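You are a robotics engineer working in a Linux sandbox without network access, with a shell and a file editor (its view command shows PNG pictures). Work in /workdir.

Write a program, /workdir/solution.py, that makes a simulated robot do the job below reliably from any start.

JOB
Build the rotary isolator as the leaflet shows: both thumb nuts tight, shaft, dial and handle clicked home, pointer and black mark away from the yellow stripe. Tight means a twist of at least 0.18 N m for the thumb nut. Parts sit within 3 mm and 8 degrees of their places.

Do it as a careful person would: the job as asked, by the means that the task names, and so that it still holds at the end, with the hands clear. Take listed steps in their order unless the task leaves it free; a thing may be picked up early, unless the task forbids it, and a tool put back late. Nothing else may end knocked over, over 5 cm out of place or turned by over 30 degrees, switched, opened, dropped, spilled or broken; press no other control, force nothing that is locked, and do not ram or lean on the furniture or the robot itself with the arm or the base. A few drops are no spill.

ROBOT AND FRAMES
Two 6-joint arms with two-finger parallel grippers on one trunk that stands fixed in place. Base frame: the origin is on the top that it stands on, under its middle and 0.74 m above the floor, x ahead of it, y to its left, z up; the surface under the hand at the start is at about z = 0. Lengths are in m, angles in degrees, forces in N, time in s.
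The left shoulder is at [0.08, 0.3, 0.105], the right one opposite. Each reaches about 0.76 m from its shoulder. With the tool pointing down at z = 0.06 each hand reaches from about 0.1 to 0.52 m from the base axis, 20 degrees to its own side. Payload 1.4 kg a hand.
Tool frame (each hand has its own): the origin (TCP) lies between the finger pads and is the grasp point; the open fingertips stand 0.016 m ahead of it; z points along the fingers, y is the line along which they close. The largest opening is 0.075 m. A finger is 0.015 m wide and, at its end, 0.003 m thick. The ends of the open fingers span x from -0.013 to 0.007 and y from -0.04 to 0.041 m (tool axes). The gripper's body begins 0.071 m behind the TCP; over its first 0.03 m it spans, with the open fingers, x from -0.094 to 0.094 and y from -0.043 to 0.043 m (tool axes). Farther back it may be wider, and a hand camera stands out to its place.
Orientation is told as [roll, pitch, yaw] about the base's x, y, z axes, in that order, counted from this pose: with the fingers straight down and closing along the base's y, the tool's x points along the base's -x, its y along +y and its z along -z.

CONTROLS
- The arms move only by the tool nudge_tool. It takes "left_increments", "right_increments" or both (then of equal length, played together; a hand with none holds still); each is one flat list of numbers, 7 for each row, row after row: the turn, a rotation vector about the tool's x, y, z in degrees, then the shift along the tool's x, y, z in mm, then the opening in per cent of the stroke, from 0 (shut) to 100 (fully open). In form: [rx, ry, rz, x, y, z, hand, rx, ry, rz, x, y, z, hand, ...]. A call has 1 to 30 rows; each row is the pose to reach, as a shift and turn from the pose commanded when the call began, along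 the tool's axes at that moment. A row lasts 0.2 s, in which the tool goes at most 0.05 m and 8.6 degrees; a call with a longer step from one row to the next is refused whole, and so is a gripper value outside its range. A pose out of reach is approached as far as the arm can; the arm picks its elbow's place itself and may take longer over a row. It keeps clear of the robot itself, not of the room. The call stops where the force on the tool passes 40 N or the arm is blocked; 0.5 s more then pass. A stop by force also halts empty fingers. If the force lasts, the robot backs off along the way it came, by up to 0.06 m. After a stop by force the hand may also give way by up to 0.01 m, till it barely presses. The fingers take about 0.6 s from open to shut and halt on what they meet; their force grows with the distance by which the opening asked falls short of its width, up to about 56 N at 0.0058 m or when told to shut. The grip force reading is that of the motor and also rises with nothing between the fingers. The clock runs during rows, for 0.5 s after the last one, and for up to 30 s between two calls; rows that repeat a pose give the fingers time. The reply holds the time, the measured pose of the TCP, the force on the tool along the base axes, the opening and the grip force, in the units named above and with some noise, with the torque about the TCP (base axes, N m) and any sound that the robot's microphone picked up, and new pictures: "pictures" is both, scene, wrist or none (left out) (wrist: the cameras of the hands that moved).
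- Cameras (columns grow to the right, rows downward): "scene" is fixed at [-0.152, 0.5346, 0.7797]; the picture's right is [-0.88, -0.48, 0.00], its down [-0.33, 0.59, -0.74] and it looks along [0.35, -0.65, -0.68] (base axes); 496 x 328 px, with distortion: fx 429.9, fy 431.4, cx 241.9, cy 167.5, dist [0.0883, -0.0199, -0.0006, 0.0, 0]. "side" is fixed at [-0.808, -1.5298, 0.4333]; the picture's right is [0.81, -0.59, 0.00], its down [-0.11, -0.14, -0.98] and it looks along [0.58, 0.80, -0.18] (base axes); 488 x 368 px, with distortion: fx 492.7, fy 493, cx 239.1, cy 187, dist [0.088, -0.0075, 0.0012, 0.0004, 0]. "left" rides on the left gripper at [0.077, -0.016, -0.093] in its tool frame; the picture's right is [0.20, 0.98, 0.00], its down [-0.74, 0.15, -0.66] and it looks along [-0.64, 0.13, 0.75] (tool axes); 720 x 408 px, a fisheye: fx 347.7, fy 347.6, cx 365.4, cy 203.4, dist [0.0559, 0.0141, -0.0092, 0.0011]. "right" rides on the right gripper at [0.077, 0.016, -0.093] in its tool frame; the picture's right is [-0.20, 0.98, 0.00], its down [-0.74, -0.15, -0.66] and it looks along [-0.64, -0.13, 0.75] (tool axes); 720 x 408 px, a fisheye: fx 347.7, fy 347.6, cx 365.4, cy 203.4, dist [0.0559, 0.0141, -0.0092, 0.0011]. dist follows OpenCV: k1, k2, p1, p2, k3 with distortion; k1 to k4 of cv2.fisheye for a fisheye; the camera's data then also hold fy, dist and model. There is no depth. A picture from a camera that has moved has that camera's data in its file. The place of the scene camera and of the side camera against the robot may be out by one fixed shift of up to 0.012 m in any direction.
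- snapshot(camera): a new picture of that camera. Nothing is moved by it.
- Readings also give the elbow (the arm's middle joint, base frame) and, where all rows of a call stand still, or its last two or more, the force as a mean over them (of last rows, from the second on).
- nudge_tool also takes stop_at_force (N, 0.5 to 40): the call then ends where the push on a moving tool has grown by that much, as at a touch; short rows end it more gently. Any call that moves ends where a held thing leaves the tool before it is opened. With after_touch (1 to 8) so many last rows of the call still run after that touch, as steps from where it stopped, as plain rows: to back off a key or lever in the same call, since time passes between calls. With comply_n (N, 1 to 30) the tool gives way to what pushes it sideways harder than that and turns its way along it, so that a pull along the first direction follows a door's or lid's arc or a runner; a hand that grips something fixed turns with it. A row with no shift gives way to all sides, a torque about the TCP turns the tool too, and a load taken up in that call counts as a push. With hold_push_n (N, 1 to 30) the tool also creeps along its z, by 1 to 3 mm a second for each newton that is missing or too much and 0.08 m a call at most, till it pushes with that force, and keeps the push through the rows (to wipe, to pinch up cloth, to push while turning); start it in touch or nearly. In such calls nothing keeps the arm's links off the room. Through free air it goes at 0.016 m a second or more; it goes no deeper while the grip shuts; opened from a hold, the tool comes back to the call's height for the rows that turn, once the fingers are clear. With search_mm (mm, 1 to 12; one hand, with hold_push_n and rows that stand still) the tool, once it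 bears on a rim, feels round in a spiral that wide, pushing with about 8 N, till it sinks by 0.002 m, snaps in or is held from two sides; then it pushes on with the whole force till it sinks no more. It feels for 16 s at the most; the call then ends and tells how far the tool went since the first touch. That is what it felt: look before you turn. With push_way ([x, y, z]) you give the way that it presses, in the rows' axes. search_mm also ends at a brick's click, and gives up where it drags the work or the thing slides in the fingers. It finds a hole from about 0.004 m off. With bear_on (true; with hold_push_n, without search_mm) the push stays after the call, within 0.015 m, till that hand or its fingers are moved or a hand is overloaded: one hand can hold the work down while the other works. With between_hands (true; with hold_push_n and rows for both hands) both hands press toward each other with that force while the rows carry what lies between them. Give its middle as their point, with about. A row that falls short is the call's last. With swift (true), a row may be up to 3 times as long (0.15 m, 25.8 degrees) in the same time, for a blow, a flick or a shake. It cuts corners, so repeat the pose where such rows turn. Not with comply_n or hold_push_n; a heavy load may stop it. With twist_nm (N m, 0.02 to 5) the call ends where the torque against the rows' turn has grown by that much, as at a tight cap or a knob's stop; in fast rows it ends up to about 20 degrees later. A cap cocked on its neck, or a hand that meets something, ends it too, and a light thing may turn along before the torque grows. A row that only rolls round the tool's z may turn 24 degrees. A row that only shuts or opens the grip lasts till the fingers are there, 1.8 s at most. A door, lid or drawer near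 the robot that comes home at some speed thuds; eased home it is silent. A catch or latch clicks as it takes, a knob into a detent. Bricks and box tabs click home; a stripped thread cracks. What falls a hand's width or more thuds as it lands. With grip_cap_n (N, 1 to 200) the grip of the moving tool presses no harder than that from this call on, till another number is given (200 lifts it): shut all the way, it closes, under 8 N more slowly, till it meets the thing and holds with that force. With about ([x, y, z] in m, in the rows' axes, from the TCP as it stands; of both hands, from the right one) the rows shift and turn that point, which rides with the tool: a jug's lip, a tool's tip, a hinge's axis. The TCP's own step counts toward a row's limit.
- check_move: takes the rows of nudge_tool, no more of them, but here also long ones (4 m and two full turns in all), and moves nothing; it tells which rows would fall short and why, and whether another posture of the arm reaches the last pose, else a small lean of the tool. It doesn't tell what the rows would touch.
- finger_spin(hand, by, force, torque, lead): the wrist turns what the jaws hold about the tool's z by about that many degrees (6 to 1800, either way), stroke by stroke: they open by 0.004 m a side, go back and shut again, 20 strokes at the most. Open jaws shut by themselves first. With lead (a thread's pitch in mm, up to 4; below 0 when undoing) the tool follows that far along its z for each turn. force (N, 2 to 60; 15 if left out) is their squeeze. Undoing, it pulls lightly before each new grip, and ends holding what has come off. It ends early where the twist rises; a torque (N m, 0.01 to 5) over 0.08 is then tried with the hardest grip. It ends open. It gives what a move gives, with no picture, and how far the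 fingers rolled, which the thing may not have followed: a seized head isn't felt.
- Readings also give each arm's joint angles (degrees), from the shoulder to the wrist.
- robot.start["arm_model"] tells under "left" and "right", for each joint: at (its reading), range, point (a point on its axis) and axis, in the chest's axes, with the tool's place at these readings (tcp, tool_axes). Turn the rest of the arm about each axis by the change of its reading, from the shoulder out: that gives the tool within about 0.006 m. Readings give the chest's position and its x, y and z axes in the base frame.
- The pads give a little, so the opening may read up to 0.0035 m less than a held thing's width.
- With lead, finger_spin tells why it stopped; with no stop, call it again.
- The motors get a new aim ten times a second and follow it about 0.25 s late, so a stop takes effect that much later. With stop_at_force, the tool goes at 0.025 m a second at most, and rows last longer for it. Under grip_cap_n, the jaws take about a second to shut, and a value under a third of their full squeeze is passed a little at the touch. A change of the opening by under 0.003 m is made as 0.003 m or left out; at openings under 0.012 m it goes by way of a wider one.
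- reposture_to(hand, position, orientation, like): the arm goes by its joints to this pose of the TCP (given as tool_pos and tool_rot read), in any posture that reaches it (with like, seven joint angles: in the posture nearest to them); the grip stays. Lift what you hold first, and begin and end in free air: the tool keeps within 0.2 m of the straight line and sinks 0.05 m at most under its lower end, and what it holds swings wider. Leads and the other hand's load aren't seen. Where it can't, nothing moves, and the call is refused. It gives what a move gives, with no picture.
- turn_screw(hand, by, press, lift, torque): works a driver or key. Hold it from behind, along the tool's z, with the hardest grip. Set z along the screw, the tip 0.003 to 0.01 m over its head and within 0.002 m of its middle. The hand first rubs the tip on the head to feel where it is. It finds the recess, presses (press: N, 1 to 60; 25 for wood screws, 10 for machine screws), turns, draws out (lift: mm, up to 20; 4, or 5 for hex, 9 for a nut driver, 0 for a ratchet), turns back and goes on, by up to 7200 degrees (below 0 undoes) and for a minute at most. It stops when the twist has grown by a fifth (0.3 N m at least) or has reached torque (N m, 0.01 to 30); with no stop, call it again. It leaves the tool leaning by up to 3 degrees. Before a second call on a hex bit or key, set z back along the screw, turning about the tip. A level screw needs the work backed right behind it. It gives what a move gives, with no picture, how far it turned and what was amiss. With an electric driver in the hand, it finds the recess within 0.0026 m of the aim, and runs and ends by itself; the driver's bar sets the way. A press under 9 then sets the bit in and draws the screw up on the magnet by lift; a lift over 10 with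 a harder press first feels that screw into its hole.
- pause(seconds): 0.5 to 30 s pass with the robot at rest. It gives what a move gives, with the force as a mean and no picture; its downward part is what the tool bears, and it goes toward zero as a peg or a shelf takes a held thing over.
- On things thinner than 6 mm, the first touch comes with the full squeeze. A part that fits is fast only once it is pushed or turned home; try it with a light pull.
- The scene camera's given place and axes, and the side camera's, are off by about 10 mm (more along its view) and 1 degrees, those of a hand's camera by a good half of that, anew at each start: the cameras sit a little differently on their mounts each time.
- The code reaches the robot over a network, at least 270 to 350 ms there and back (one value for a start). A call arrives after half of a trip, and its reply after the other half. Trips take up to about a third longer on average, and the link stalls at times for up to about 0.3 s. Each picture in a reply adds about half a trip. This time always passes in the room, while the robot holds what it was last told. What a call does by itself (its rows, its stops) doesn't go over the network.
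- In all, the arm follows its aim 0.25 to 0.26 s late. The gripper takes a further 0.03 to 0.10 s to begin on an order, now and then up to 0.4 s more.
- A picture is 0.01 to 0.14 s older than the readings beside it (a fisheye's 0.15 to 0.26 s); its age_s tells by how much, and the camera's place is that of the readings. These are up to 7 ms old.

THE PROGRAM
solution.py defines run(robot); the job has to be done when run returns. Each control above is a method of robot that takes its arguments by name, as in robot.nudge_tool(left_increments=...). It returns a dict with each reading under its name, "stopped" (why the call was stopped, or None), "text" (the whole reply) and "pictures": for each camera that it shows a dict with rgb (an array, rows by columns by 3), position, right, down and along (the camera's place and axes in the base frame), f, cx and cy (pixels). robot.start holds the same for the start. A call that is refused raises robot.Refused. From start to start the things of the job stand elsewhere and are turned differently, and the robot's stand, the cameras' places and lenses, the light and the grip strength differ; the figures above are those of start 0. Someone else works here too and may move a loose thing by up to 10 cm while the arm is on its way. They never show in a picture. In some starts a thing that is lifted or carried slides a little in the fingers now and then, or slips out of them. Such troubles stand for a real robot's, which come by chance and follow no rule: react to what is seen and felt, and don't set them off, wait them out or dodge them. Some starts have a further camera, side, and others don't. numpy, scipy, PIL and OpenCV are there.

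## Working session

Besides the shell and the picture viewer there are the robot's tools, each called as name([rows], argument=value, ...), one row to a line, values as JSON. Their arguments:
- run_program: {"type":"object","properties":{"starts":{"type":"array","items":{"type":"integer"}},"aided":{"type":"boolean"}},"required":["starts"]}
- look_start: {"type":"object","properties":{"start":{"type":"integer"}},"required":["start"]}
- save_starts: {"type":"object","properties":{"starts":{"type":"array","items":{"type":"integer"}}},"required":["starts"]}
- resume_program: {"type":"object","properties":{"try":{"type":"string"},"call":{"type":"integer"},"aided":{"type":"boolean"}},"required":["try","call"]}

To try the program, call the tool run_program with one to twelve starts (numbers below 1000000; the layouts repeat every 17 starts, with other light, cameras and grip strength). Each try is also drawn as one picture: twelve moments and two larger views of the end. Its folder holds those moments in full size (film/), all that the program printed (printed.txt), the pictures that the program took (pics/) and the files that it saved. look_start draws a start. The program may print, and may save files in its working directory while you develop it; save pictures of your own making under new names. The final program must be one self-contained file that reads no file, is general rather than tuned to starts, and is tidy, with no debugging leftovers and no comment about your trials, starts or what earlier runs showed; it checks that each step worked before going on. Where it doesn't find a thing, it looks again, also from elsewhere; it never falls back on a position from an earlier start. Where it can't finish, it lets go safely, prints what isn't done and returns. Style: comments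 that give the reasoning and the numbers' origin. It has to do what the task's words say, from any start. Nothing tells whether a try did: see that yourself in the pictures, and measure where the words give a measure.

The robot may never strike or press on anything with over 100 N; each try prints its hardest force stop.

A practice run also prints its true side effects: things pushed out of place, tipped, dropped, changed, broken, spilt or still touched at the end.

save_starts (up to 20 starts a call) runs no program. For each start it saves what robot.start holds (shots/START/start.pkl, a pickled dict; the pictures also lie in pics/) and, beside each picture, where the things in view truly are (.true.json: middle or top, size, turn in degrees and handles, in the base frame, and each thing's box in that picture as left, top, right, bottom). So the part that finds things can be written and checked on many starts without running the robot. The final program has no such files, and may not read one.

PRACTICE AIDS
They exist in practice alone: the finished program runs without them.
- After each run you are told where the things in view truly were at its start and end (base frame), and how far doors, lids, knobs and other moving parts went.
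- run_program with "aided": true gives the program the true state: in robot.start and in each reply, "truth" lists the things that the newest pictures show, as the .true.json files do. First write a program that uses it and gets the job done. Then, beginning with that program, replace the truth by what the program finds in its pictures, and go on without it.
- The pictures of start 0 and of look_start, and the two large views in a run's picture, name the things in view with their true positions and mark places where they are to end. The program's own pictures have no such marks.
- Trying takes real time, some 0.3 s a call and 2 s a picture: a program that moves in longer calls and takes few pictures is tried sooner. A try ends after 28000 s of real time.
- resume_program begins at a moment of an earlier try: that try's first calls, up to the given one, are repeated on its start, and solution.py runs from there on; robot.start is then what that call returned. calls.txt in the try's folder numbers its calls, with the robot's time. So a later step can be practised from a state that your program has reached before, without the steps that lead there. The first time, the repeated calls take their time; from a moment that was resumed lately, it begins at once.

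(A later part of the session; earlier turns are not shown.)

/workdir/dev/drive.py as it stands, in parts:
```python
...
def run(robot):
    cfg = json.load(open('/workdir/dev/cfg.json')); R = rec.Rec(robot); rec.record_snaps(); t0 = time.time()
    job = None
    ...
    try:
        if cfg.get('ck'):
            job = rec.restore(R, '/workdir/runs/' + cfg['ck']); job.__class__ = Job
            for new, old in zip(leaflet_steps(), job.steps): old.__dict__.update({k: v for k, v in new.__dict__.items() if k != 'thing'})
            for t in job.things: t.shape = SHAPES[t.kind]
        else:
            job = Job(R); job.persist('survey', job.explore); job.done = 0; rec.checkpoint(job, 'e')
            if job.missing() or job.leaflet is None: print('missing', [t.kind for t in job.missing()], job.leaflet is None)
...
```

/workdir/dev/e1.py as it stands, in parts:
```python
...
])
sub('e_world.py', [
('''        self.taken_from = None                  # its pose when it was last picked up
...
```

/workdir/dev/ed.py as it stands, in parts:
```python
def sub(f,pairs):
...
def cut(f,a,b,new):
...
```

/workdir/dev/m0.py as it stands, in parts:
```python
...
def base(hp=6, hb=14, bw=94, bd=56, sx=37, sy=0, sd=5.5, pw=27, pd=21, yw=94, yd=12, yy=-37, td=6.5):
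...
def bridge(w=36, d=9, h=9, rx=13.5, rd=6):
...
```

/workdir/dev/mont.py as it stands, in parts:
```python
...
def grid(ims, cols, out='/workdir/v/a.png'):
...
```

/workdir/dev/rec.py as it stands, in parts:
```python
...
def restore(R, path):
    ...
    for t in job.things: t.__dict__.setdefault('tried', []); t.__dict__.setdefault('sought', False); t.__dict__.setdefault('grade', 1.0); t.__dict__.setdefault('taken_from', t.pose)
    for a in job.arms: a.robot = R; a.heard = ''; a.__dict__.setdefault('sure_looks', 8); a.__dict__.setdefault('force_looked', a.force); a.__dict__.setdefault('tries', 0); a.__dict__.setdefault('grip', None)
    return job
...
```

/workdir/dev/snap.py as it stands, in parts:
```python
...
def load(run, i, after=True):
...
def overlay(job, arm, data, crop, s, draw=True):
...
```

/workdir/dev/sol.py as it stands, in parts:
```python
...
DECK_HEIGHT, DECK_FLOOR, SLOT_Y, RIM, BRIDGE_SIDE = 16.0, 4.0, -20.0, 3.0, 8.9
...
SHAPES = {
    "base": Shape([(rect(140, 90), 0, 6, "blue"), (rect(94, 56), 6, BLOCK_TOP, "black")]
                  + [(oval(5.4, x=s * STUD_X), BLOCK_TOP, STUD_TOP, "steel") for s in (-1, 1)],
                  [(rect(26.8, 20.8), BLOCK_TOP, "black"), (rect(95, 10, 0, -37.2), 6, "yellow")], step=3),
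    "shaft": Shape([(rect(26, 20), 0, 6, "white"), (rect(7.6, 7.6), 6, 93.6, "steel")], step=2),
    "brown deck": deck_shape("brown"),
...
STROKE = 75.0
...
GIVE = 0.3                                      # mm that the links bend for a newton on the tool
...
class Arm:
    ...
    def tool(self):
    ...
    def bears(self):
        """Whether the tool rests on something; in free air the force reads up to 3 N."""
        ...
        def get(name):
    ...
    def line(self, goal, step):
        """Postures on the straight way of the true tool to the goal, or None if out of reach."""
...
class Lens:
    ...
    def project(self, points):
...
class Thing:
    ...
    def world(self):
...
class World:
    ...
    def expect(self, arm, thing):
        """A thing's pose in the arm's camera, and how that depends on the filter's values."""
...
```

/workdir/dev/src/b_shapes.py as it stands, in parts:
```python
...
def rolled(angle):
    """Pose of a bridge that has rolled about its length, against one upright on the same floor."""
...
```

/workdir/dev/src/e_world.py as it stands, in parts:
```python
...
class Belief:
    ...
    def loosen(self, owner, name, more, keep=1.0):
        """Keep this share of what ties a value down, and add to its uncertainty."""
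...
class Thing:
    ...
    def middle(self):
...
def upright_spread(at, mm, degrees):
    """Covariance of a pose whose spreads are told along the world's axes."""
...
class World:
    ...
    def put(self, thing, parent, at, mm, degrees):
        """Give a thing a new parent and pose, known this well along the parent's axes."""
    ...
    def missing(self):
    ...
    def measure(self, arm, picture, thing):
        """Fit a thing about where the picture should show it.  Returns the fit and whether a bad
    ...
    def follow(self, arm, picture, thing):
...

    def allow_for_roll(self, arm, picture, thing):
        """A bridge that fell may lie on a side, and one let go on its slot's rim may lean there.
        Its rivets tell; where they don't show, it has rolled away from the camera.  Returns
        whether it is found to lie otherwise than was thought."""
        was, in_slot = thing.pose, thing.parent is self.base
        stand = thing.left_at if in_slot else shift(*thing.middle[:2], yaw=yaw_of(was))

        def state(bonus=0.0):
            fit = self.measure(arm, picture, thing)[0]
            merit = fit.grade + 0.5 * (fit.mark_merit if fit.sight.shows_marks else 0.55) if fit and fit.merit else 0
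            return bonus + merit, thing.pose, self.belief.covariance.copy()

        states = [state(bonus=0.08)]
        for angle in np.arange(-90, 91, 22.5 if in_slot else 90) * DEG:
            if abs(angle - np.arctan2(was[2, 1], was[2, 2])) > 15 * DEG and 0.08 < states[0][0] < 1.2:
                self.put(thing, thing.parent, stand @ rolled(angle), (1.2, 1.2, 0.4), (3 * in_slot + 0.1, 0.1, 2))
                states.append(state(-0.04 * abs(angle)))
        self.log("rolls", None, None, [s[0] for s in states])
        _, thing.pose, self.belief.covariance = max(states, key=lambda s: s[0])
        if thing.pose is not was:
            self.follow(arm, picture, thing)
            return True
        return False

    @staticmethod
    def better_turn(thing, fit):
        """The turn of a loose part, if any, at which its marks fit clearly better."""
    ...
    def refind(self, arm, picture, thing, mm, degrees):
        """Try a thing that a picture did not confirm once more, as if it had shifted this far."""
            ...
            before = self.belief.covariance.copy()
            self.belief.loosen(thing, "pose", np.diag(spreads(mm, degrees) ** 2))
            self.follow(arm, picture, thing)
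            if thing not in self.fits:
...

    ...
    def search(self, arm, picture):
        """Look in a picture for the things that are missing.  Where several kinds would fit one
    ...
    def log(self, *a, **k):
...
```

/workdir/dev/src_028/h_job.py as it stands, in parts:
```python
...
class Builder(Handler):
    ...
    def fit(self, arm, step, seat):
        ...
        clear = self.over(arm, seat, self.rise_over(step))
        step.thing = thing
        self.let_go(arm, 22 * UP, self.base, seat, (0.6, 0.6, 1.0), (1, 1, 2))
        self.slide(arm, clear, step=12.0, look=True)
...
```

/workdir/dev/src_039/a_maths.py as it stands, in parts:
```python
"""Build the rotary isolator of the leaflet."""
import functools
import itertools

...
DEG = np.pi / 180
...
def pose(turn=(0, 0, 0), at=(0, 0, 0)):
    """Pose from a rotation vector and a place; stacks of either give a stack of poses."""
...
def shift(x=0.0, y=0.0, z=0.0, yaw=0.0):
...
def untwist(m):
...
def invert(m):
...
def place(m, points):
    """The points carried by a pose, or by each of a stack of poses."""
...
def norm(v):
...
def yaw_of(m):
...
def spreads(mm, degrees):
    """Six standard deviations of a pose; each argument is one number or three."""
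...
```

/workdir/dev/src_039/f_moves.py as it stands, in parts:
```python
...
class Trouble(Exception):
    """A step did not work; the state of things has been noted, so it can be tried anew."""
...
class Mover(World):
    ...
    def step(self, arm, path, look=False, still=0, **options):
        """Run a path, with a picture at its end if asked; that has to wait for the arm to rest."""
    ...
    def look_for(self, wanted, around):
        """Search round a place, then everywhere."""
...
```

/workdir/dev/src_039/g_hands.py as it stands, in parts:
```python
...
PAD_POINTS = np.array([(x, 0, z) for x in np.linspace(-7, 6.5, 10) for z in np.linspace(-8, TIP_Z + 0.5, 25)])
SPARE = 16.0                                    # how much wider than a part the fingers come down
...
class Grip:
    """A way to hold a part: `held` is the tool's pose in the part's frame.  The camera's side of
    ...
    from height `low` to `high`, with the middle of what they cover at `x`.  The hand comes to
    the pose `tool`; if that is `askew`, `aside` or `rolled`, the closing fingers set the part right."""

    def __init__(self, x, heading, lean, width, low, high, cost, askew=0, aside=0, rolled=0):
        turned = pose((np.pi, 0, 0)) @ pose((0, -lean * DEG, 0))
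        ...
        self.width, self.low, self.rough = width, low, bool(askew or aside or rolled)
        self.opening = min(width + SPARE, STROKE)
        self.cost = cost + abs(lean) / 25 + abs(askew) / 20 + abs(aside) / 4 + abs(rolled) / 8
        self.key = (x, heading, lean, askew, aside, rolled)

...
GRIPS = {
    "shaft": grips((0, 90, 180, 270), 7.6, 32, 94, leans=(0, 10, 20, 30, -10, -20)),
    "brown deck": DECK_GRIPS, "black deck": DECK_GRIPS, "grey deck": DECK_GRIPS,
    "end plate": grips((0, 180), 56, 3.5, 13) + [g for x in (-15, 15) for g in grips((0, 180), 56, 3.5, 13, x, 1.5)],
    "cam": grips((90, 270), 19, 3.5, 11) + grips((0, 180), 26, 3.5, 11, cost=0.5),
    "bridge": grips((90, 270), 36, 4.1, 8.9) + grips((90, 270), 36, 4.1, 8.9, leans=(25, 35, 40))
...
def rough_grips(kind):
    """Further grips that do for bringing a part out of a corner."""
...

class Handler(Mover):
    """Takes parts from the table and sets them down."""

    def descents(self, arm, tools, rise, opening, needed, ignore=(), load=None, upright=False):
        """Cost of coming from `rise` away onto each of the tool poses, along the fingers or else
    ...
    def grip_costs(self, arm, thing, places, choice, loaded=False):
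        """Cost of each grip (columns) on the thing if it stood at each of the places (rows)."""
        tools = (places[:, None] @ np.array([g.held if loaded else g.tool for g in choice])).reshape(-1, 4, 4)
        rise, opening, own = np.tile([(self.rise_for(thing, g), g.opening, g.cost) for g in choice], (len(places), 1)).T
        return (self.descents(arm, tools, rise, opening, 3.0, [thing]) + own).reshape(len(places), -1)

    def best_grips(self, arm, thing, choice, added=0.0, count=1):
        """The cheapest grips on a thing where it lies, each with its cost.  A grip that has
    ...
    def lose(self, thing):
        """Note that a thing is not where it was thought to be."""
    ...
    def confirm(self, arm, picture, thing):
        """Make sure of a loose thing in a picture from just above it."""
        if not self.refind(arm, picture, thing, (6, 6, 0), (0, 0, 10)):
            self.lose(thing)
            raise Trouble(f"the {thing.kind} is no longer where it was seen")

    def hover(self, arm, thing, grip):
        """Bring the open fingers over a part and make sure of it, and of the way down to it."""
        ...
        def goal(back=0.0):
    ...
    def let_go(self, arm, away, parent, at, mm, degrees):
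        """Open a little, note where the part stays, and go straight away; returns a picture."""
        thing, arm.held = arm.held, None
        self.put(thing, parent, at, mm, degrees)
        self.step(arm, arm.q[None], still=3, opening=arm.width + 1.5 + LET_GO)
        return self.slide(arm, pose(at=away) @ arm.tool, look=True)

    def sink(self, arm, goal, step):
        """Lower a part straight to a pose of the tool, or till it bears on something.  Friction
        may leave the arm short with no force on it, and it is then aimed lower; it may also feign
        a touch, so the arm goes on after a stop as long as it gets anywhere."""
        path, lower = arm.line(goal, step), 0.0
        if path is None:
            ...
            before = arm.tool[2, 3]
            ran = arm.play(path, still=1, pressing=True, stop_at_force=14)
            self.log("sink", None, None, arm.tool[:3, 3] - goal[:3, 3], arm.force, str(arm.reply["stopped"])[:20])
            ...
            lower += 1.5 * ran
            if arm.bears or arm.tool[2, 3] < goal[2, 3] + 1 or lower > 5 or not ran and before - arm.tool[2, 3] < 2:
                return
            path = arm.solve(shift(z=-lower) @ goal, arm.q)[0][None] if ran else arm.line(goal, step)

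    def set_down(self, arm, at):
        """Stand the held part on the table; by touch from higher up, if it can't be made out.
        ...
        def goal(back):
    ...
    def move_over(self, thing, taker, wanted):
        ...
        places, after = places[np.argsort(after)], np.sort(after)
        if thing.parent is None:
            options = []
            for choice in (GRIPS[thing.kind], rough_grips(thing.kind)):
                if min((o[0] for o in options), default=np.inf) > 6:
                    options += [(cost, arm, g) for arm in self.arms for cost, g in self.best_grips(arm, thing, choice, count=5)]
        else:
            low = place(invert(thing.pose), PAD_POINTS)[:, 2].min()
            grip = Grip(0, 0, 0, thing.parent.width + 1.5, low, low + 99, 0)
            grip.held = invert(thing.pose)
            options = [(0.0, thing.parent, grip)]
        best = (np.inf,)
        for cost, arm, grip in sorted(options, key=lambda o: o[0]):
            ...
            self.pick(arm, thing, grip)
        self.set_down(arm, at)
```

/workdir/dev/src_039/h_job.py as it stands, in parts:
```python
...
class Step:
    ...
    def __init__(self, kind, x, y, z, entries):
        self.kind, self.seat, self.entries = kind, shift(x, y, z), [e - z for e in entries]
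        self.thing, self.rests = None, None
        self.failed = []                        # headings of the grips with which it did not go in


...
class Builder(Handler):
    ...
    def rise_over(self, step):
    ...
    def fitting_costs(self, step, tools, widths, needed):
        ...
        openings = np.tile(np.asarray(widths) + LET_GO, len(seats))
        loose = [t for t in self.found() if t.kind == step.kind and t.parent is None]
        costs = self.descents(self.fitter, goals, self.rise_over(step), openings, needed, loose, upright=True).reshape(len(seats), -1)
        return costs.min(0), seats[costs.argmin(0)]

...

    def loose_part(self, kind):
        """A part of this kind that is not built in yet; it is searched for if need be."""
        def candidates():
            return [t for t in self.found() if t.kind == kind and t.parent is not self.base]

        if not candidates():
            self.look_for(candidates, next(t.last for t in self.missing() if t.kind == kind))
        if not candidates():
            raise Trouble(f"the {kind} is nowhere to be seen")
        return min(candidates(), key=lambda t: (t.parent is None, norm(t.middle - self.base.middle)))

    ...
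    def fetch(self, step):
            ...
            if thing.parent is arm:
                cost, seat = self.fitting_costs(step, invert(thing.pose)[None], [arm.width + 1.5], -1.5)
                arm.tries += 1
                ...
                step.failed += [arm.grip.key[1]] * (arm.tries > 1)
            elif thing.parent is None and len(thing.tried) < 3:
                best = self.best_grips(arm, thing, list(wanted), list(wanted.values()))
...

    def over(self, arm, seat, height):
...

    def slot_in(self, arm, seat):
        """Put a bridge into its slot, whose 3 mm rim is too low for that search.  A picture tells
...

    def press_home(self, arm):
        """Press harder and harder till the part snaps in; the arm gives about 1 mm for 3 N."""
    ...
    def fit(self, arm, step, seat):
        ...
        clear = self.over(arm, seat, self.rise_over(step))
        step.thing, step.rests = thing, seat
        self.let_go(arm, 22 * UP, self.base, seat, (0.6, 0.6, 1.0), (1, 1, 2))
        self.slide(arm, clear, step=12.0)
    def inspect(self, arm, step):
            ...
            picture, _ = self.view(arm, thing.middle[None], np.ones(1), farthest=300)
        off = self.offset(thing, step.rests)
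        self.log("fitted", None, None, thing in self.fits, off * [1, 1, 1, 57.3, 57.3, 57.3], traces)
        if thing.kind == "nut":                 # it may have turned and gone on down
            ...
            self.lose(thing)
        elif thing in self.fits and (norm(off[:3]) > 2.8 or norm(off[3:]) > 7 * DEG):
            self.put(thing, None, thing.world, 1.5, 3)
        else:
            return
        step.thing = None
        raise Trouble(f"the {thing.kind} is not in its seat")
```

View /workdir/v/a.png

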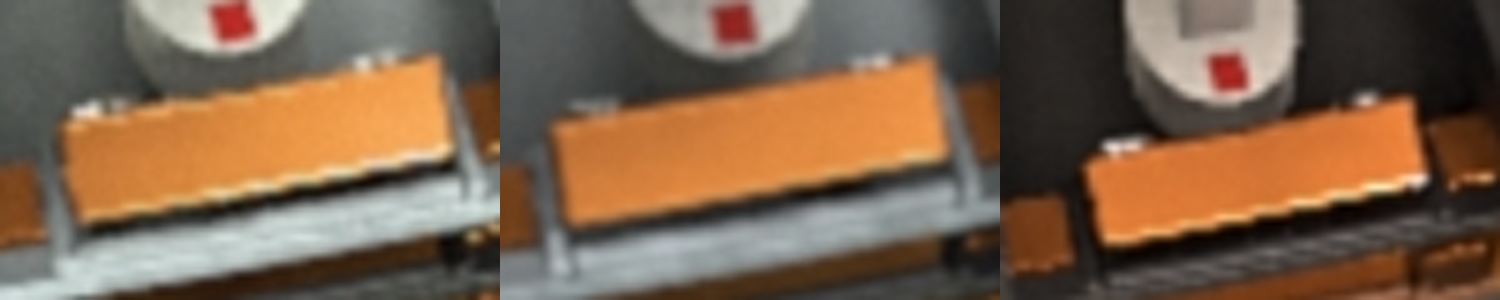

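```bash
cd /workdir/dev; sed -n '/def drop_doubtful/,/^    def [a-ce-z]/p' src/f_moves.py | head -20; grep -n "rests" src/*.py | cut -c1-150; cat > e2.py <<'EOF'
from ed import *
sub('a_maths.py', [('import functools\n', 'import copy\nimport functools\n')])
cut('e_world.py', '    def allow_for_roll(', '    @staticmethod\n    def better_turn(', '''    def allow_for_roll(self, arm, picture, thing):
        """A bridge that fell may lie on a side, and one let go on its slot's rim may lean there.
        Its rivets tell; where they don't show, it has rolled away from the camera.  Returns
        whether it is found to lie otherwise than was thought."""
        was, roll, in_slot = thing.pose, thing.roll, thing.parent is self.base
        stand = thing.left_at if in_slot else shift(*thing.middle[:2], yaw=yaw_of(was))

        def state(bonus):
            fit, merit = self.measure(arm, picture, thing)[0], 0.0
            if fit and fit.merit:
                strayed = norm((fit.view - fit.expected)[:3, 3])
                merit = fit.grade + 0.5 * (fit.mark_merit if fit.sight.shows_marks else 0.55) - (strayed / 12) ** 2
            return bonus + merit, thing.pose, self.belief.covariance.copy()

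        # A true fit comes to 1.2 or more with the rivets in view, and to about 1.05 without.
        states = [state(bonus=0.08)]
        for angle in np.arange(-90, 91, 15 if in_slot else 90) * DEG if states[0][0] < 1.25 else ():
            self.put(thing, thing.parent, stand @ rolled(angle), (1.3, 1.3, 0.4), (0.1, 0.1, 2))
            states.append(state(bonus=-0.04 * abs(angle)))
        self.log("rolls", None, None, [s[0] for s in states])
        _, thing.pose, self.belief.covariance = max(states[:1] + [s for s in states if s[0] > 0.9], key=lambda s: s[0])
        if thing.pose is not was:
            self.follow(arm, picture, thing)
        return abs(thing.roll - roll) > 12 * DEG

''')
sub('e_world.py', [
('''            self.belief.loosen(thing, "pose", np.diag(spreads(mm, degrees) ** 2))
            self.follow''', '''            self.belief.loosen(thing, "pose", upright_spread(thing.pose, mm, degrees))
            self.follow'''),
])
sub('g_hands.py', [
('''the closing fingers set the part right."""
''', '''the closing fingers set the part right.
    A part is set down from this grip as it `lands` against its upright pose."""
'''),
('''        self.opening = min(width + SPARE, STROKE)
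''', '''        self.opening, self.lands = min(width + SPARE, STROKE), pose()
'''),
('''class Handler(Mover):
''', '''def righting_grips(bridge):
    """Grips on the ends of a bridge that has rolled over or lies wrongly in its slot.  It is set
    down with at most 28 degrees of its roll left, from which it falls upright; or else as it is."""
    found = []
    for left, cost in ((np.clip(bridge.roll, -28 * DEG, 28 * DEG), 0), (bridge.roll, 6)):
        for grip in (copy.copy(g) for g in GRIPS["bridge"] if g.width > BRIDGE_SIDE):
            grip.tool = grip.held = invert(rolled(bridge.roll)) @ grip.tool
            grip.lands, grip.cost = rolled(left), grip.cost + cost
            grip.opening = grip.width + 7 if bridge.parent else grip.opening
            found.append(grip)
    return found


class Handler(Mover):
'''),
('np.array([g.held if loaded else g.tool for g in choice])', 'np.array([g.lands @ g.held if loaded else g.tool for g in choice])'),
('''        return (self.descents(arm, tools, rise, opening, 3.0, [thing]) + own).reshape(len(places), -1)''',
 '''        needed = 0.0 if thing.parent is self.base else 3.0
        return (self.descents(arm, tools, rise, opening, needed, [thing]) + own).reshape(len(places), -1)'''),
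('''        if not self.refind(arm, picture, thing, (6, 6, 0), (0, 0, 10)):
            self.lose(thing)''', '''        self.refind(arm, picture, thing, (6, 6, 0), (0, 0, 10))
        if thing.kind == "bridge" and self.allow_for_roll(arm, picture, thing):
            raise Trouble("the bridge does not lie as it should")
        if thing not in self.fits:
            self.lose(thing)'''),
('''        thing, arm.held = arm.held, None
        self.put(thing, parent, at, mm, degrees)
''', '''        thing, arm.held = arm.held, None
        self.put(thing, parent, at, mm, degrees)
        thing.left_at = at
'''),
('''        if thing.parent is None:
            options = []
            for choice in (GRIPS[thing.kind], rough_grips(thing.kind)):
                if min((o[0] for o in options), default=np.inf) > 6:
                    options += [(cost, arm, g) for arm in self.arms for cost, g in self.best_grips(arm, thing, choice, count=5)]
        else:
            low = place(invert(thing.pose), PAD_POINTS)[:, 2].min()
            grip = Grip(0, 0, 0, thing.parent.width + 1.5, low, low + 99, 0)
            grip.held = invert(thing.pose)
            options = [(0.0, thing.parent, grip)]
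''', '''
        def ways_to_take(choice, count):
            return [(cost, arm, g) for arm in self.arms for cost, g in self.best_grips(arm, thing, choice, count=count)]

        if isinstance(thing.parent, Arm):
            low = place(invert(thing.pose), PAD_POINTS)[:, 2].min()
            grip = Grip(0, 0, 0, thing.parent.width + 1.5, low, low + 99, 0)
            grip.held, grip.lands = invert(thing.pose), thing.parent.grip.lands
            options = [(0.0, thing.parent, grip)]
        elif thing.kind == "bridge" and (thing.roll or thing.parent):
            options = ways_to_take(righting_grips(thing), 40)
        else:
            options = ways_to_take(GRIPS[thing.kind], 5)
            if min((o[0] for o in options), default=np.inf) > 6:
                options += ways_to_take(rough_grips(thing.kind), 5)
'''),
('        self.set_down(arm, at)', '        self.set_down(arm, at @ grip.lands)'),
('''may leave the arm short with no force on it, and it is then aimed lower; it may also feign
        a touch, so the arm goes on after a stop as long as it gets anywhere."""
        path, lower = arm.line(goal, step), 0.0''', '''may leave the arm short with no force on it, and it is then aimed lower; it may also feign
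        a touch, so the arm goes on after a stop, and with a higher limit if it got nowhere."""
        path, lower, limit = arm.line(goal, step), 0.0, 14'''),
('stop_at_force=14)', 'stop_at_force=limit)'),
('''            if arm.bears or arm.tool[2, 3] < goal[2, 3] + 1 or lower > 5 or not ran and before - arm.tool[2, 3] < 2:
''', '''            limit += 5 * (not ran and before - arm.tool[2, 3] < 2)
            if arm.bears or arm.tool[2, 3] < goal[2, 3] + 1 or lower > 5 or limit > 25:
'''),
])
sub('h_job.py', [
('        self.thing, self.rests = None, None\n', '        self.thing = None                       # the part, once it is built in\n'),
('''        loose = [t for t in self.found() if t.kind == step.kind and t.parent is None]
        costs = self.descents(self.fitter, goals, self.rise_over(step), openings, needed, loose, upright=True).reshape(len(seats), -1)
''', '''        costs = self.descents(self.fitter, goals, self.rise_over(step), openings, needed, self.unbuilt(step.kind), upright=True)
        costs = costs.reshape(len(seats), -1)
'''),
('''    def loose_part(self, kind):
        """A part of this kind that is not built in yet; it is searched for if need be."""
        def candidates():
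            return [t for t in self.found() if t.kind == kind and t.parent is not self.base]

        if not candidates():
            self.look_for(candidates, next(t.last for t in self.missing() if t.kind == kind))
        if not candidates():
            raise Trouble(f"the {kind} is nowhere to be seen")
        return min(candidates(), key=''', '''    def unbuilt(self, kind):
        return [t for t in self.found() if t.kind == kind and all(t is not step.thing for step in self.steps)]

    def loose_part(self, kind):
        """A part of this kind that is not built in yet; it is searched for if need be.  One in a
        hand or lying wrongly on the base comes first."""
        if not self.unbuilt(kind):
            self.look_for(lambda: self.unbuilt(kind), next(t.last for t in self.missing() if t.kind == kind))
        if not self.unbuilt(kind):
            raise Trouble(f"the {kind} is nowhere to be seen")
        return min(self.unbuilt(kind), key='''),
('[arm.width + 1.5], -1.5)', '[arm.width + 1.5], -0.7)'),
('elif thing.parent is None and len(thing.tried) < 3:', 'elif thing.parent is None and not thing.roll and len(thing.tried) < 3:'),
('        step.thing, step.rests = thing, seat\n', '        step.thing = thing\n'),
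('''        off = self.offset(thing, step.rests)
''', '''        if thing.kind == "bridge" and picture is not None:
            self.allow_for_roll(arm, picture, thing)
        off = self.offset(thing, thing.left_at)
'''),
('''        elif thing in self.fits and (norm(off[:3]) > 2.8 or norm(off[3:]) > 7 * DEG):
            self.put(thing, None, thing.world, 1.5, 3)
        else:
            return
''', '''        elif not thing.roll and (thing not in self.fits or norm(off[:3]) < 2.8 and norm(off[3:]) < 7 * DEG):
            return
'''),
])
cut('h_job.py', '    def slot_in(', '    def press_home(', '''    def touch_down(self, arm, aim):
        """Lower the part till it bears.  Returns the hand's height as the joints tell it, and the
        part's height on the base as a picture does."""
        self.close_in(arm, aim, RIM + 1.5)
        self.sink(arm, self.over(arm, aim, -4), 1.3)
        felt = arm.read[2, 3] + GIVE * arm.force[2]
        self.look_again(arm)
        self.log("slot", None, None, untwist(invert(self.base.world) @ arm.held.world)[:3], felt, arm.force)
        return np.array([felt, (invert(self.base.world) @ arm.held.world)[2, 3]])

    def slot_in(self, arm, seat):
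        """Put a bridge into its slot, whose rim is too low for that search.  The camera can't tell
        to 3 mm how far away so small a part is, so the bridge is first stood on the outer rim.
        That shows the error along the line of sight, and from what height it has to drop."""
        rim = self.touch_down(arm, shift(y=-4.5) @ seat)
        sight = (invert(self.base.world) @ arm.tool @ arm.mount - seat)[:3, 3]
        aim = pose(at=(rim[1] - seat[2, 3] - RIM) * sight / sight[2] * [0.7, 0.7, 1]) @ seat
        for x, y in ((0, 0), (0, 0.8), (0, -0.8), (0.8, 0), (-0.8, 0), (0, 1.6), (0, -1.6)):
            drop = rim - self.touch_down(arm, shift(x, y) @ aim)
            self.log("drop", None, None, drop, (aim - seat)[:3, 3], x, y)
            if drop.mean() > 1.7:
                return
        raise Trouble("the bridge does not go into its slot")

''')
EOF
python e2.py; bash build.sh; python t47.py 039_start59 039_start6 037_start5[15]; for s in 59 60 61 69; do grep CHECKPOINT ../runs/039_start$s/dev.txt | tr '\n' ' ' | sed 's/CHECKPOINT//g' | cut -c1-260; echo; done; grep -n "def checkpoint" -A8 rec.py; cat exps.py | head -30
```

```text
    def drop_doubtful(self, misses=2):
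        """A loose thing that pictures fail to show where it should be is missing again."""
        for thing in self.found():
            if thing.parent is None and thing.misses >= min(misses, thing.seen):
                thing.last, thing.pose = thing.pose[:3, 3], None
src/c_arm.py:132:        """Whether the tool rests on something; in free air the force reads up to 3 N."""
src/g_hands.py:46:# camera.  The fingertips stay 3.5 mm or more over whatever the part rests on.  The steep leans
src/h_job.py:17:        self.thing, self.rests = None, None
src/h_job.py:233:        step.thing, step.rests = thing, seat
src/h_job.py:246:        off = self.offset(thing, step.rests)
37 51 1.33 | 1.42 | 0.74/1.05 ROLL -60 [0.74 0.9  0.83 0.75 0.69 0.77 0.76 0.67 0.89 1.   0.99 1.05 1.04 0.9 ]
37 55 1.34 | 1.37 | 0.86/1.10 ROLL -60 [0.86 0.83 0.77 0.76 0.66 0.76 0.69 0.7  0.8  0.92 0.98 1.1  0.94 0.94]
39 59 1.40 | 0.81/1.08 ROLL -60 [0.81 0.79 0.74 0.67 0.63 0.78 0.69 0.7  0.82 0.92 0.94 1.08 0.95 0.98] | 1.40
39 60 1.35 | 1.39 | 0.72/1.07 ROLL -60 [0.72 0.88 0.82 0.72 0.64 0.79 0.68 0.69 0.83 0.95 0.95 1.07 0.96 0.94]
39 61 1.25/1.17 | 1.37 | 0.84/1.11 ROLL -60 [0.84 0.79 0.77 0.7  0.64 0.82 0.72 0.68 0.85 0.91 0.96 1.11 1.   0.93]
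39 62 1.43 | 1.42 | 1.38
39 64 1.35 | 1.40 | 1.34
39 69 1.36 | 1.37 | 0.69/1.11 ROLL -75 [0.69 0.81 0.76 0.74 0.65 0.8  0.73 0.61 0.9  0.97 0.95 1.08 1.11 0.85]
 e 30  1 61  2 99  3 134  4 177  5 213  6 242  7 359  8 414  9 448 

 e 30  1 69  2 132  3 163  4 208  5 251  6 278  7 306  8 344  9 376  10 399  11 458  12 536  13 633  14 664  15 711 

 e 38  1 70  2 106  3 136  4 181  5 246  6 273  7 297  8 336  9 383 

 e 46  1 78  2 201  3 229  4 266  5 333  6 361  7 393  8 430  9 465  10 492  11 531  12 630  13 710  14 745  15 778 

26:def checkpoint(job, name):
27-    R = job.robot; job.robot = None
28-    for a in job.arms: a.robot = None
29-    fits, job.fits = job.fits, {}
30-    n = getattr(R, 'base_calls', 0) + len(R.log) - 1
31-    g, job.glimpses = job.glimpses, []; pickle.dump((n, job), open(f'ck_{name}.pkl', 'wb')); job.glimpses = g; say('CHECKPOINT', name, n)
32-    job.robot, job.fits = R, fits
33-    for a in job.arms: a.robot = R
34-def restore(R, path):
import rec
from sol import *
def brief(r):
    return ' | '.join(l for l in r['text'].split('\n') if not l.startswith(('left_', 'right_', 'chest', 'clock', 'right joints', 'left joints')))
def deck1(job, R):
    arm, step = job.fitter, job.steps[job.done]; seat = job.fetch(step); thing = arm.held
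    foot = place(thing.pose, thing.shape.corners[thing.shape.corners[:, 2] == 0])
    goal = lambda h, x=0, y=0: job.base.world @ shift(x, y, h) @ seat @ invert(thing.pose)
    offset = lambda: untwist(invert(job.base.world @ seat) @ thing.world) * [1, 1, 1, 57.3, 57.3, 57.3]
    e = 104 - 14
    for y in (-45, 45):
        job.slide(arm, goal(e + 10, 0, y), step=12, look=True); rec.say('at', offset())
    job.slide(arm, goal(e + 6), step=8, still=1); job.settle(arm, goal(e + 3), foot, 0.5, tries=4)
    job.look(arm); rec.say('at', offset()); job.settle(arm, goal(e + 2), foot, 0.4, tries=4)
    rec.checkpoint(job, 'x')
    job.slide(arm, goal(e - 4), step=1.3, still=1, pressing=True); rec.say('entry', offset(), arm.force)
    job.step(arm, arm.chain(arm.q)[0][:0].reshape(0,6) if False else arm.q[None], look=True); rec.say('at', offset())
def tools(job):
    arm, step = job.fitter, job.steps[job.done]; seat = job.fetch(step); thing = arm.held
    foot = place(thing.pose, thing.shape.corners[thing.shape.corners[:, 2] == 0])
    goal = lambda h, x=0, y=0, yaw=0: job.base.world @ shift(x, y, h) @ seat @ shift(yaw=yaw * DEG) @ invert(thing.pose)
    offset = lambda: untwist(invert(job.base.world @ seat) @ thing.world) * [1, 1, 1, 57.3, 57.3, 57.3]
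    return arm, step, seat, thing, foot, goal, offset
def deck2(job, R):
    arm, step, seat, thing, foot, goal, offset = tools(job); e = 90
    job.slide(arm, goal(e + 2, 2.0, 1.8), step=1.3, still=1); rec.say('at', offset())
    job.slide(arm, goal(e - 3, 2.0, 1.8), step=1.3, still=1, pressing=True); rec.say('entry', offset(), arm.force)
    job.look(arm); rec.say('at', offset(), untwist(thing.pose) * [1, 1, 1, 57.3, 57.3, 57.3])
    arm.play(arm.q[None], still=2, hold_push_n=3, search_mm=4, push_way=(-arm.tool[2, :3]).round(3).tolist()); rec.say('search', offset(), arm.force, arm.reply['clock'], brief(arm.reply))
    job.check_load(arm, job.look(arm)); rec.say('at', offset())
```

```bash
cd /workdir/dev; python - <<'EOF'
s=open('rec.py').read()
s=s.replace("    for a in job.arms: a.robot = R; a.heard = ''", "    for t in job.things: t.__dict__.setdefault('left_at', next((st.rests for st in getattr(job, 'steps', []) if st.thing is t), None))\n    for a in job.arms: a.robot = R; a.heard = ''")
open('rec.py','w').write(s)
s=open('drive.py').read()
s=s.replace("""        if cfg.get('ck'):
""","""        if cfg.get('many'):
            import pickle
            here = np.r_[robot.start['left_tool_pos'], robot.start['right_tool_pos']] * 1000
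            def far(c):
                j = pickle.load(open('/workdir/runs/' + c['ck'], 'rb'))[1]
                return norm(np.r_[j.arms[1].read[:3, 3], j.arms[0].read[:3, 3]] - here)
            cfg = min(cfg['many'], key=far); print(cfg)
        if cfg.get('ck'):
""").replace("            for t in job.things: t.shape = SHAPES[t.kind]\n","            for t in job.things: t.shape = SHAPES[t.kind]\n            job.done -= cfg.get('redo', 0)\n")
open('drive.py','w').write(s)
import json
json.dump({'many':[{'ck':'039_start60/ck_10.pkl','redo':1,'until':10},{'ck':'039_start69/ck_10.pkl','redo':1,'until':10}]},open('cfg.json','w'))
EOF
cat cfg.json
```

```text
{"many": [{"ck": "039_start60/ck_10.pkl", "redo": 1, "until": 10}, {"ck": "039_start69/ck_10.pkl", "redo": 1, "until": 10}]}
```

resume_program(try="039_start60", call=399)

```text
start 60: the program ran to its end; ended at 921 s after 63 calls; force stops 0; side effects: none; picture: runs/040_start60/film.png
truly, at the start (base frame, m): contact deck middle [0.378, -0.006, 0.008], turned 10.0 degrees; contact bridge middle [0.399, -0.145, 0.005], turned 129.0 degrees; switch cam middle [0.411, -0.376, 0.006], turned 174.0 degrees; contact deck middle [0.17, -0.11, 0.008], turned -134.0 degrees; contact bridge middle [0.399, -0.309, 0.005], turned 66.0 degrees; switch cam middle [0.263, -0.406, 0.006], turned -73.0 degrees; contact deck middle [0.143, 0.059, 0.008], turned 89.0 degrees; contact bridge middle [0.242, -0.355, 0.005], turned -106.0 degrees; switch cam middle [0.349, -0.441, 0.006], turned -99.0 degrees; end plate middle [0.302, 0.209, 0.007], turned 140.0 degrees; square shaft middle [0.277, -0.025, 0.047], turned -114.0 degrees; thumb nut middle [0.335, -0.332, 0.007], turned -24.0 degrees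; thumb nut middle [0.306, -0.554, 0.007], turned -122.0 degrees; dial plate middle [0.186, -0.422, 0.012], turned 101.0 degrees; switch handle middle [0.151, -0.281, 0.015], turned -119.0 degrees; isolator base middle [0.295, -0.15, 0.042], turned -90.0 degrees
truly, at the end (base frame, m): contact deck middle [0.295, -0.15, 0.024], turned -90.0 degrees; contact bridge middle [0.274, -0.151, 0.025], turned -90.0 degrees; switch cam middle [0.295, -0.15, 0.026], turned 90.0 degrees; contact deck middle [0.296, -0.15, 0.04], turned -90.0 degrees; contact bridge middle [0.275, -0.15, 0.041], turned 90.0 degrees; switch cam middle [0.295, -0.15, 0.042], turned -90.0 degrees; contact deck middle [0.296, -0.15, 0.056], turned -90.0 degrees; contact bridge middle [0.275, -0.149, 0.057], turned -90.0 degrees; switch cam middle [0.295, -0.15, 0.058], turned -90.0 degrees; end plate middle [0.302, 0.209, 0.007], turned 140.0 degrees; square shaft middle [0.295, -0.15, 0.057], turned 90.0 degrees; thumb nut middle [0.335, -0.332, 0.007], turned -24.0 degrees; thumb nut middle [0.306, -0.554, 0.007], turned -122.0 degrees; dial plate middle [0.186, -0.422, 0.012], turned 101.0 degrees; switch handle middle [0.151, -0.281, 0.015], turned -119.0 degrees; leaflet middle [0.588, -0.182, 0.133], turned -97.0 degrees
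{'ck': '039_start60/ck_10.pkl', 'redo': 1, 'until': 10}
bridge: the bridge is not in its seat
done 10 cpu 18 wall 218 MB 224
```

```bash
cd /workdir/dev; grep -E "^(STEP|TROUBLE|move|rolls|fitted|slot|drop|shut|sink|fetch)" ../runs/040_start60/dev.txt | cut -c1-170
```

```text
STEP  bridge 0
rolls  [0.7  0.82 0.82 0.71 0.63 0.8  0.65 0.68 0.82 0.93 0.95 1.08 0.94 0.93]
fitted  True [ 0.32  3.74  3.96 60.01  0.11  0.19] []
TROUBLE  the bridge is not in its seat
STEP  bridge 1
move  bridge right (0.0, 90, -10, 0, 0, 0) 5.76 [ 268. -301.] 40.19
rolls  [1.13 0.96 0.97 0.88 0.71 0.72 0.82 0.72 0.73 0.79 1.02 0.96 1.12 0.97]
rolls  [1.11 0.95 0.92 0.8  0.62 0.69 0.78 0.57 0.73 0.85 0.97 0.99 1.09 0.84]
shut  34.9 52.9
sink  [-1.18  0.59  0.49] [-1.   1.2  9.9] None
rolls  [1.37]
fetch  bridge ((0.0, 90, 0, 0, 0, 0), np.float64(1.4))
rolls  [1.33]
rolls  [1.34]
shut  34.9 52.9
sink  [ 0.2  -0.24  2.66] [ 1.   0.7 14.1] None
slot  [ -0.93 -24.93  50.27] 75.13 [-2.  -0.3  6.3]
sink  [ 0.07 -0.1   6.  ] [-1.  -0.6  4.9] stopped in row 8 (ri
sink  [-0.5   0.46  5.88] [-0.1 -0.4  5. ] stopped in row 6 (ri
sink  [-0.39  0.24  4.74] [-0.6 -2.1 17. ] None
slot  [  1.11 -17.99  49.3 ] 74.5 [-2.5 -2.2  6.3]
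drop  [0.63 0.97] [ 0.48  2.34 -3.73] 0 0
sink  [-0.02 -0.27  5.43] [-1.  -0.5  6.1] stopped in row 8 (ri
slot  [  0.11 -17.78  49.38] 72.23 [-0.3  1.   3.4]
drop  [2.9  0.89] [ 0.48  2.34 -3.73] 0 0.8
rolls  [1.36]
fitted  True [ 0.64  0.01  0.14 -0.67  0.01 -0.3 ] []
```

View /workdir/runs/040_start60/film.png

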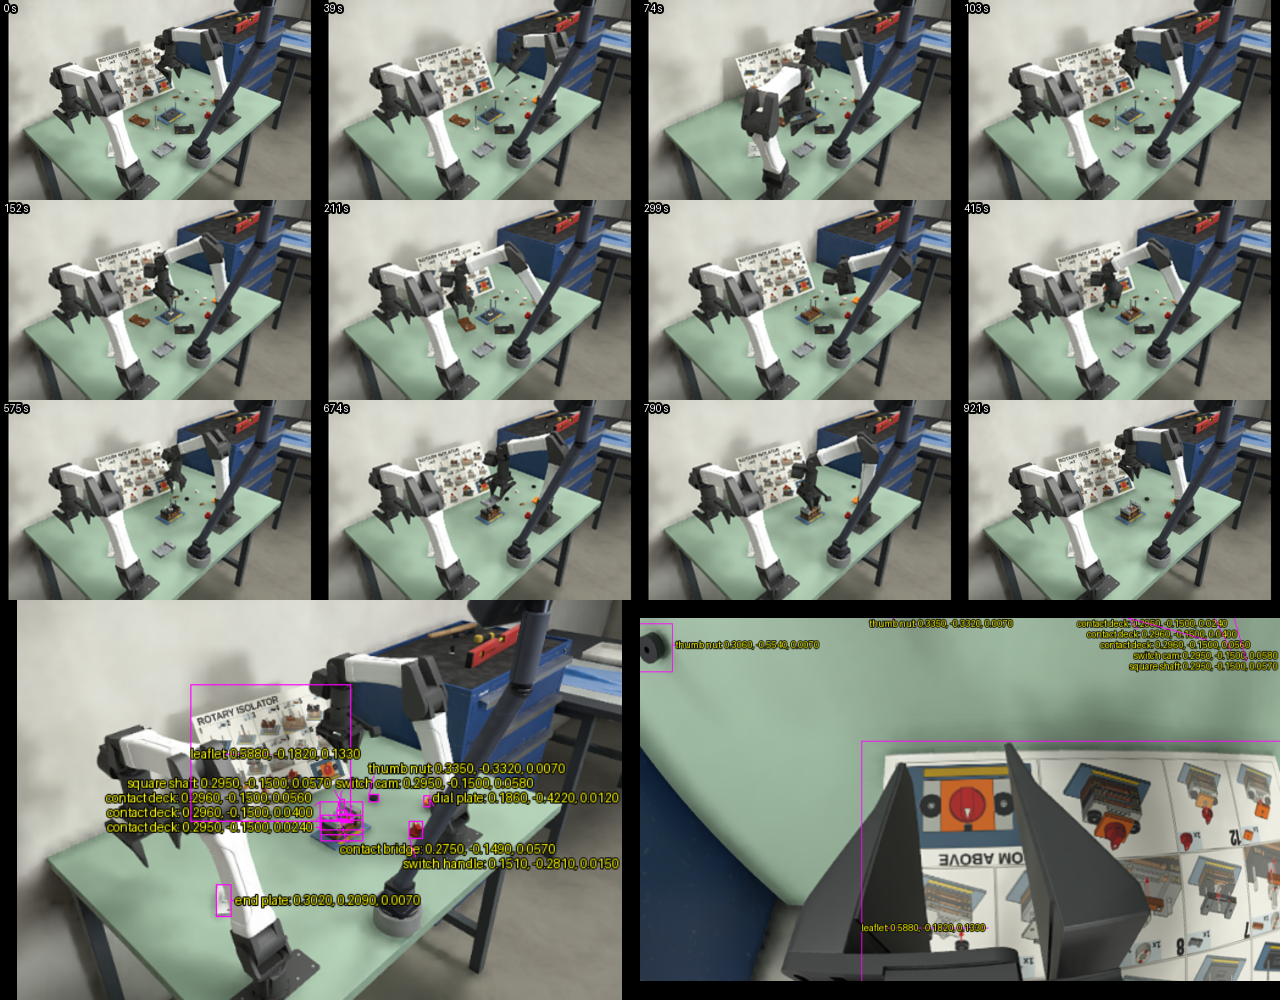

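```bash
cd /workdir/dev; grep -E "^(PIC|slot|sink|held|settle|  bridge|  grey|  base|  cam|  shaft|slides)" ../runs/040_start60/dev.txt | tail -62 | cut -c1-150; cat > t49.py <<'EOF'
import snap, mont, sys, cv2
from sol import *
ims=[]; run=sys.argv[1]
for i in map(int, sys.argv[2].split(',')):
    job,arm,data=snap.load(run,i)
    b=arm.held or min((t for t in job.found() if t.kind=='bridge' and t.parent is not None), key=lambda t:-t.world[2,3])
    u,v=(arm.lens.size-1-arm.lens.project(job.expect(arm,b)[0][:3,3][None])[0]).astype(int).clip((70,60),(650,378))
    for d in (False,True): ims.append(snap.overlay(job,arm,data,(u-70,v-45,u+70,v+30),5,d))
mont.grid(ims,2)
EOF
```

```text
settle  1.19 [-0.15 -0.55  2.08  0.26  0.32  0.34]
settle  0.94 [-0.28 -0.56  1.09  0.26  0.32  0.34]
settle  1.07 [ 0.8   0.36 -1.05  0.04 -0.09 -0.14]
settle  1.2 [ 0.71  0.36 -1.74  0.04 -0.09 -0.14]
settle  0.65 [-0.09 -0.57  0.24  0.14  0.21  0.05]
settle  0.64 [-0.13 -0.57 -0.06  0.14  0.21  0.05]
settle  1.13 [-0.33  0.97  0.28 -0.05 -0.29 -0.14]
sink  [ 0.07 -0.1   6.  ] [-1.  -0.6  4.9] stopped in row 8 (ri
held  [  -1.35   -0.8    23.64 -124.01 -123.2     8.69]
sink  [-0.5   0.46  5.88] [-0.1 -0.4  5. ] stopped in row 6 (ri
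held  [  -1.35   -0.8    23.64 -124.01 -123.2     8.69]
sink  [-0.39  0.24  4.74] [-0.6 -2.1 17. ] None
held  [  -1.35   -0.8    23.64 -124.01 -123.2     8.69]
PIC 13 call 446
  bridge         r m=0.78 e=0.69 b=0.87 k=0.86 n=69 r=133 0.26 0.47
  base           r m=0.77 e=0.61 b=0.90 k=0.96 n=143 r=183 1.39 0.5
  grey deck      r m=0.70 e=0.64 b=0.78 k=0.74 n=228 r=147 2.77 0.48
  shaft          r m=0.63 e=0.54 b=0.77 k=0.62 n=79 r=175 2.5 0.34
  cam            r m=0.58 e=0.61 b=0.39 k=0.81 n=94 r=144 9.07 0.64
held  [  -1.33   -0.82   23.62 -123.94 -123.22    8.64]
slot  [  1.11 -17.99  49.3 ] 74.5 [-2.5 -2.2  6.3]
settle  1.17 [ 0.17 -0.43  2.53  0.15 -0.06  0.03]
settle  0.89 [-0.76  0.37 -0.9   0.05 -0.17  0.03]
PIC 14 call 449
  bridge         r m=0.83 e=0.75 b=0.91 k=0.90 n=95 r=133 0.27 0.65
  base           r m=0.79 e=0.63 b=0.93 k=0.97 n=142 r=190 1.08 0.5
  grey deck      r m=0.72 e=0.65 b=0.81 k=0.77 n=258 r=154 3.09 0.54
  shaft          r m=0.63 e=0.56 b=0.76 k=0.61 n=79 r=182 2.88 0.34
  cam            r m=0.42 e=0.55 b=0.32 k=0.26 n=63 r=150 9.06 0.43
held  [  -1.29   -0.83   23.58 -123.95 -123.18    8.7 ]
settle  1.18 [-1.04  0.01 -2.07  0.14 -0.08  0.05]
settle  3.02 [ 1.1  -2.54  0.15  0.33  0.43  0.24]
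settle  4.73 [ 3.38 -2.56 -1.67  0.33  0.43  0.24]
settle  1.06 [ 0.91  0.48 -0.19  0.03  0.02  0.05]
settle  1.15 [ 0.78  0.48 -1.18  0.03  0.02  0.05]
settle  0.77 [-0.44 -0.04  1.36  0.22  0.32  0.04]
settle  0.6 [-0.53 -0.04  0.67  0.22  0.32  0.04]
settle  1.16 [-0.69  0.76 -1.49 -0.08  0.01 -0.15]
settle  1.23 [-0.73  0.76 -1.79 -0.08  0.01 -0.15]
settle  1.07 [ 0.92 -0.46  0.13  0.02  0.11 -0.05]
sink  [-0.02 -0.27  5.43] [-1.  -0.5  6.1] stopped in row 8 (ri
held  [  -1.29   -0.83   23.58 -123.95 -123.18    8.7 ]
PIC 15 call 456
  bridge         r m=0.80 e=0.71 b=0.89 k=0.91 n=69 r=133 0.25 0.47
  base           r m=0.82 e=0.69 b=0.96 k=0.95 n=124 r=183 1.26 0.44
  grey deck      r m=0.73 e=0.70 b=0.78 k=0.74 n=227 r=147 1.29 0.48
  shaft          r m=0.54 e=0.39 b=0.74 k=0.59 n=79 r=175 5.09 0.34
  cam            r m=0.62 e=0.66 b=0.42 k=0.83 n=94 r=144 5.01 0.64
held  [  -1.28   -0.84   23.56 -123.9  -123.21    8.66]
slot  [  0.11 -17.78  49.38] 72.23 [-0.3  1.   3.4]
PIC 16 call 458
  base           r m=0.79 e=0.65 b=0.91 k=0.98 n=146 r=198 3.96 0.51
  grey deck      r m=0.72 e=0.61 b=0.81 k=0.84 n=291 r=160 2.11 0.61
  shaft          r m=0.59 e=0.53 b=0.71 k=0.57 n=79 r=191 0.54 0.34
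  bridge         r m=0.81 e=0.66 b=0.96 k=0.94 n=100 r=145 2.77 0.76
  cam            r m=0.68 e=0.65 b=0.59 k=0.89 n=99 r=157 2.37 0.66
PIC 17 call 460
  base           r m=0.84 e=0.71 b=0.95 k=0.98 n=134 r=224 0.98 0.47
  grey deck      r m=0.75 e=0.63 b=0.85 k=0.86 n=342 r=184 2.14 0.72
  shaft          r m=0.68 e=0.68 b=0.75 k=0.60 n=79 r=216 0.77 0.34
  bridge         r m=0.83 e=0.69 b=0.95 k=0.97 n=100 r=169 0.94 0.76
  cam            r m=0.79 e=0.78 b=0.75 k=0.89 n=102 r=180 3.56 0.68
```

```bash
cd /workdir/dev; python t49.py 040_start60 11,13,15
```

```text
(no output)
```

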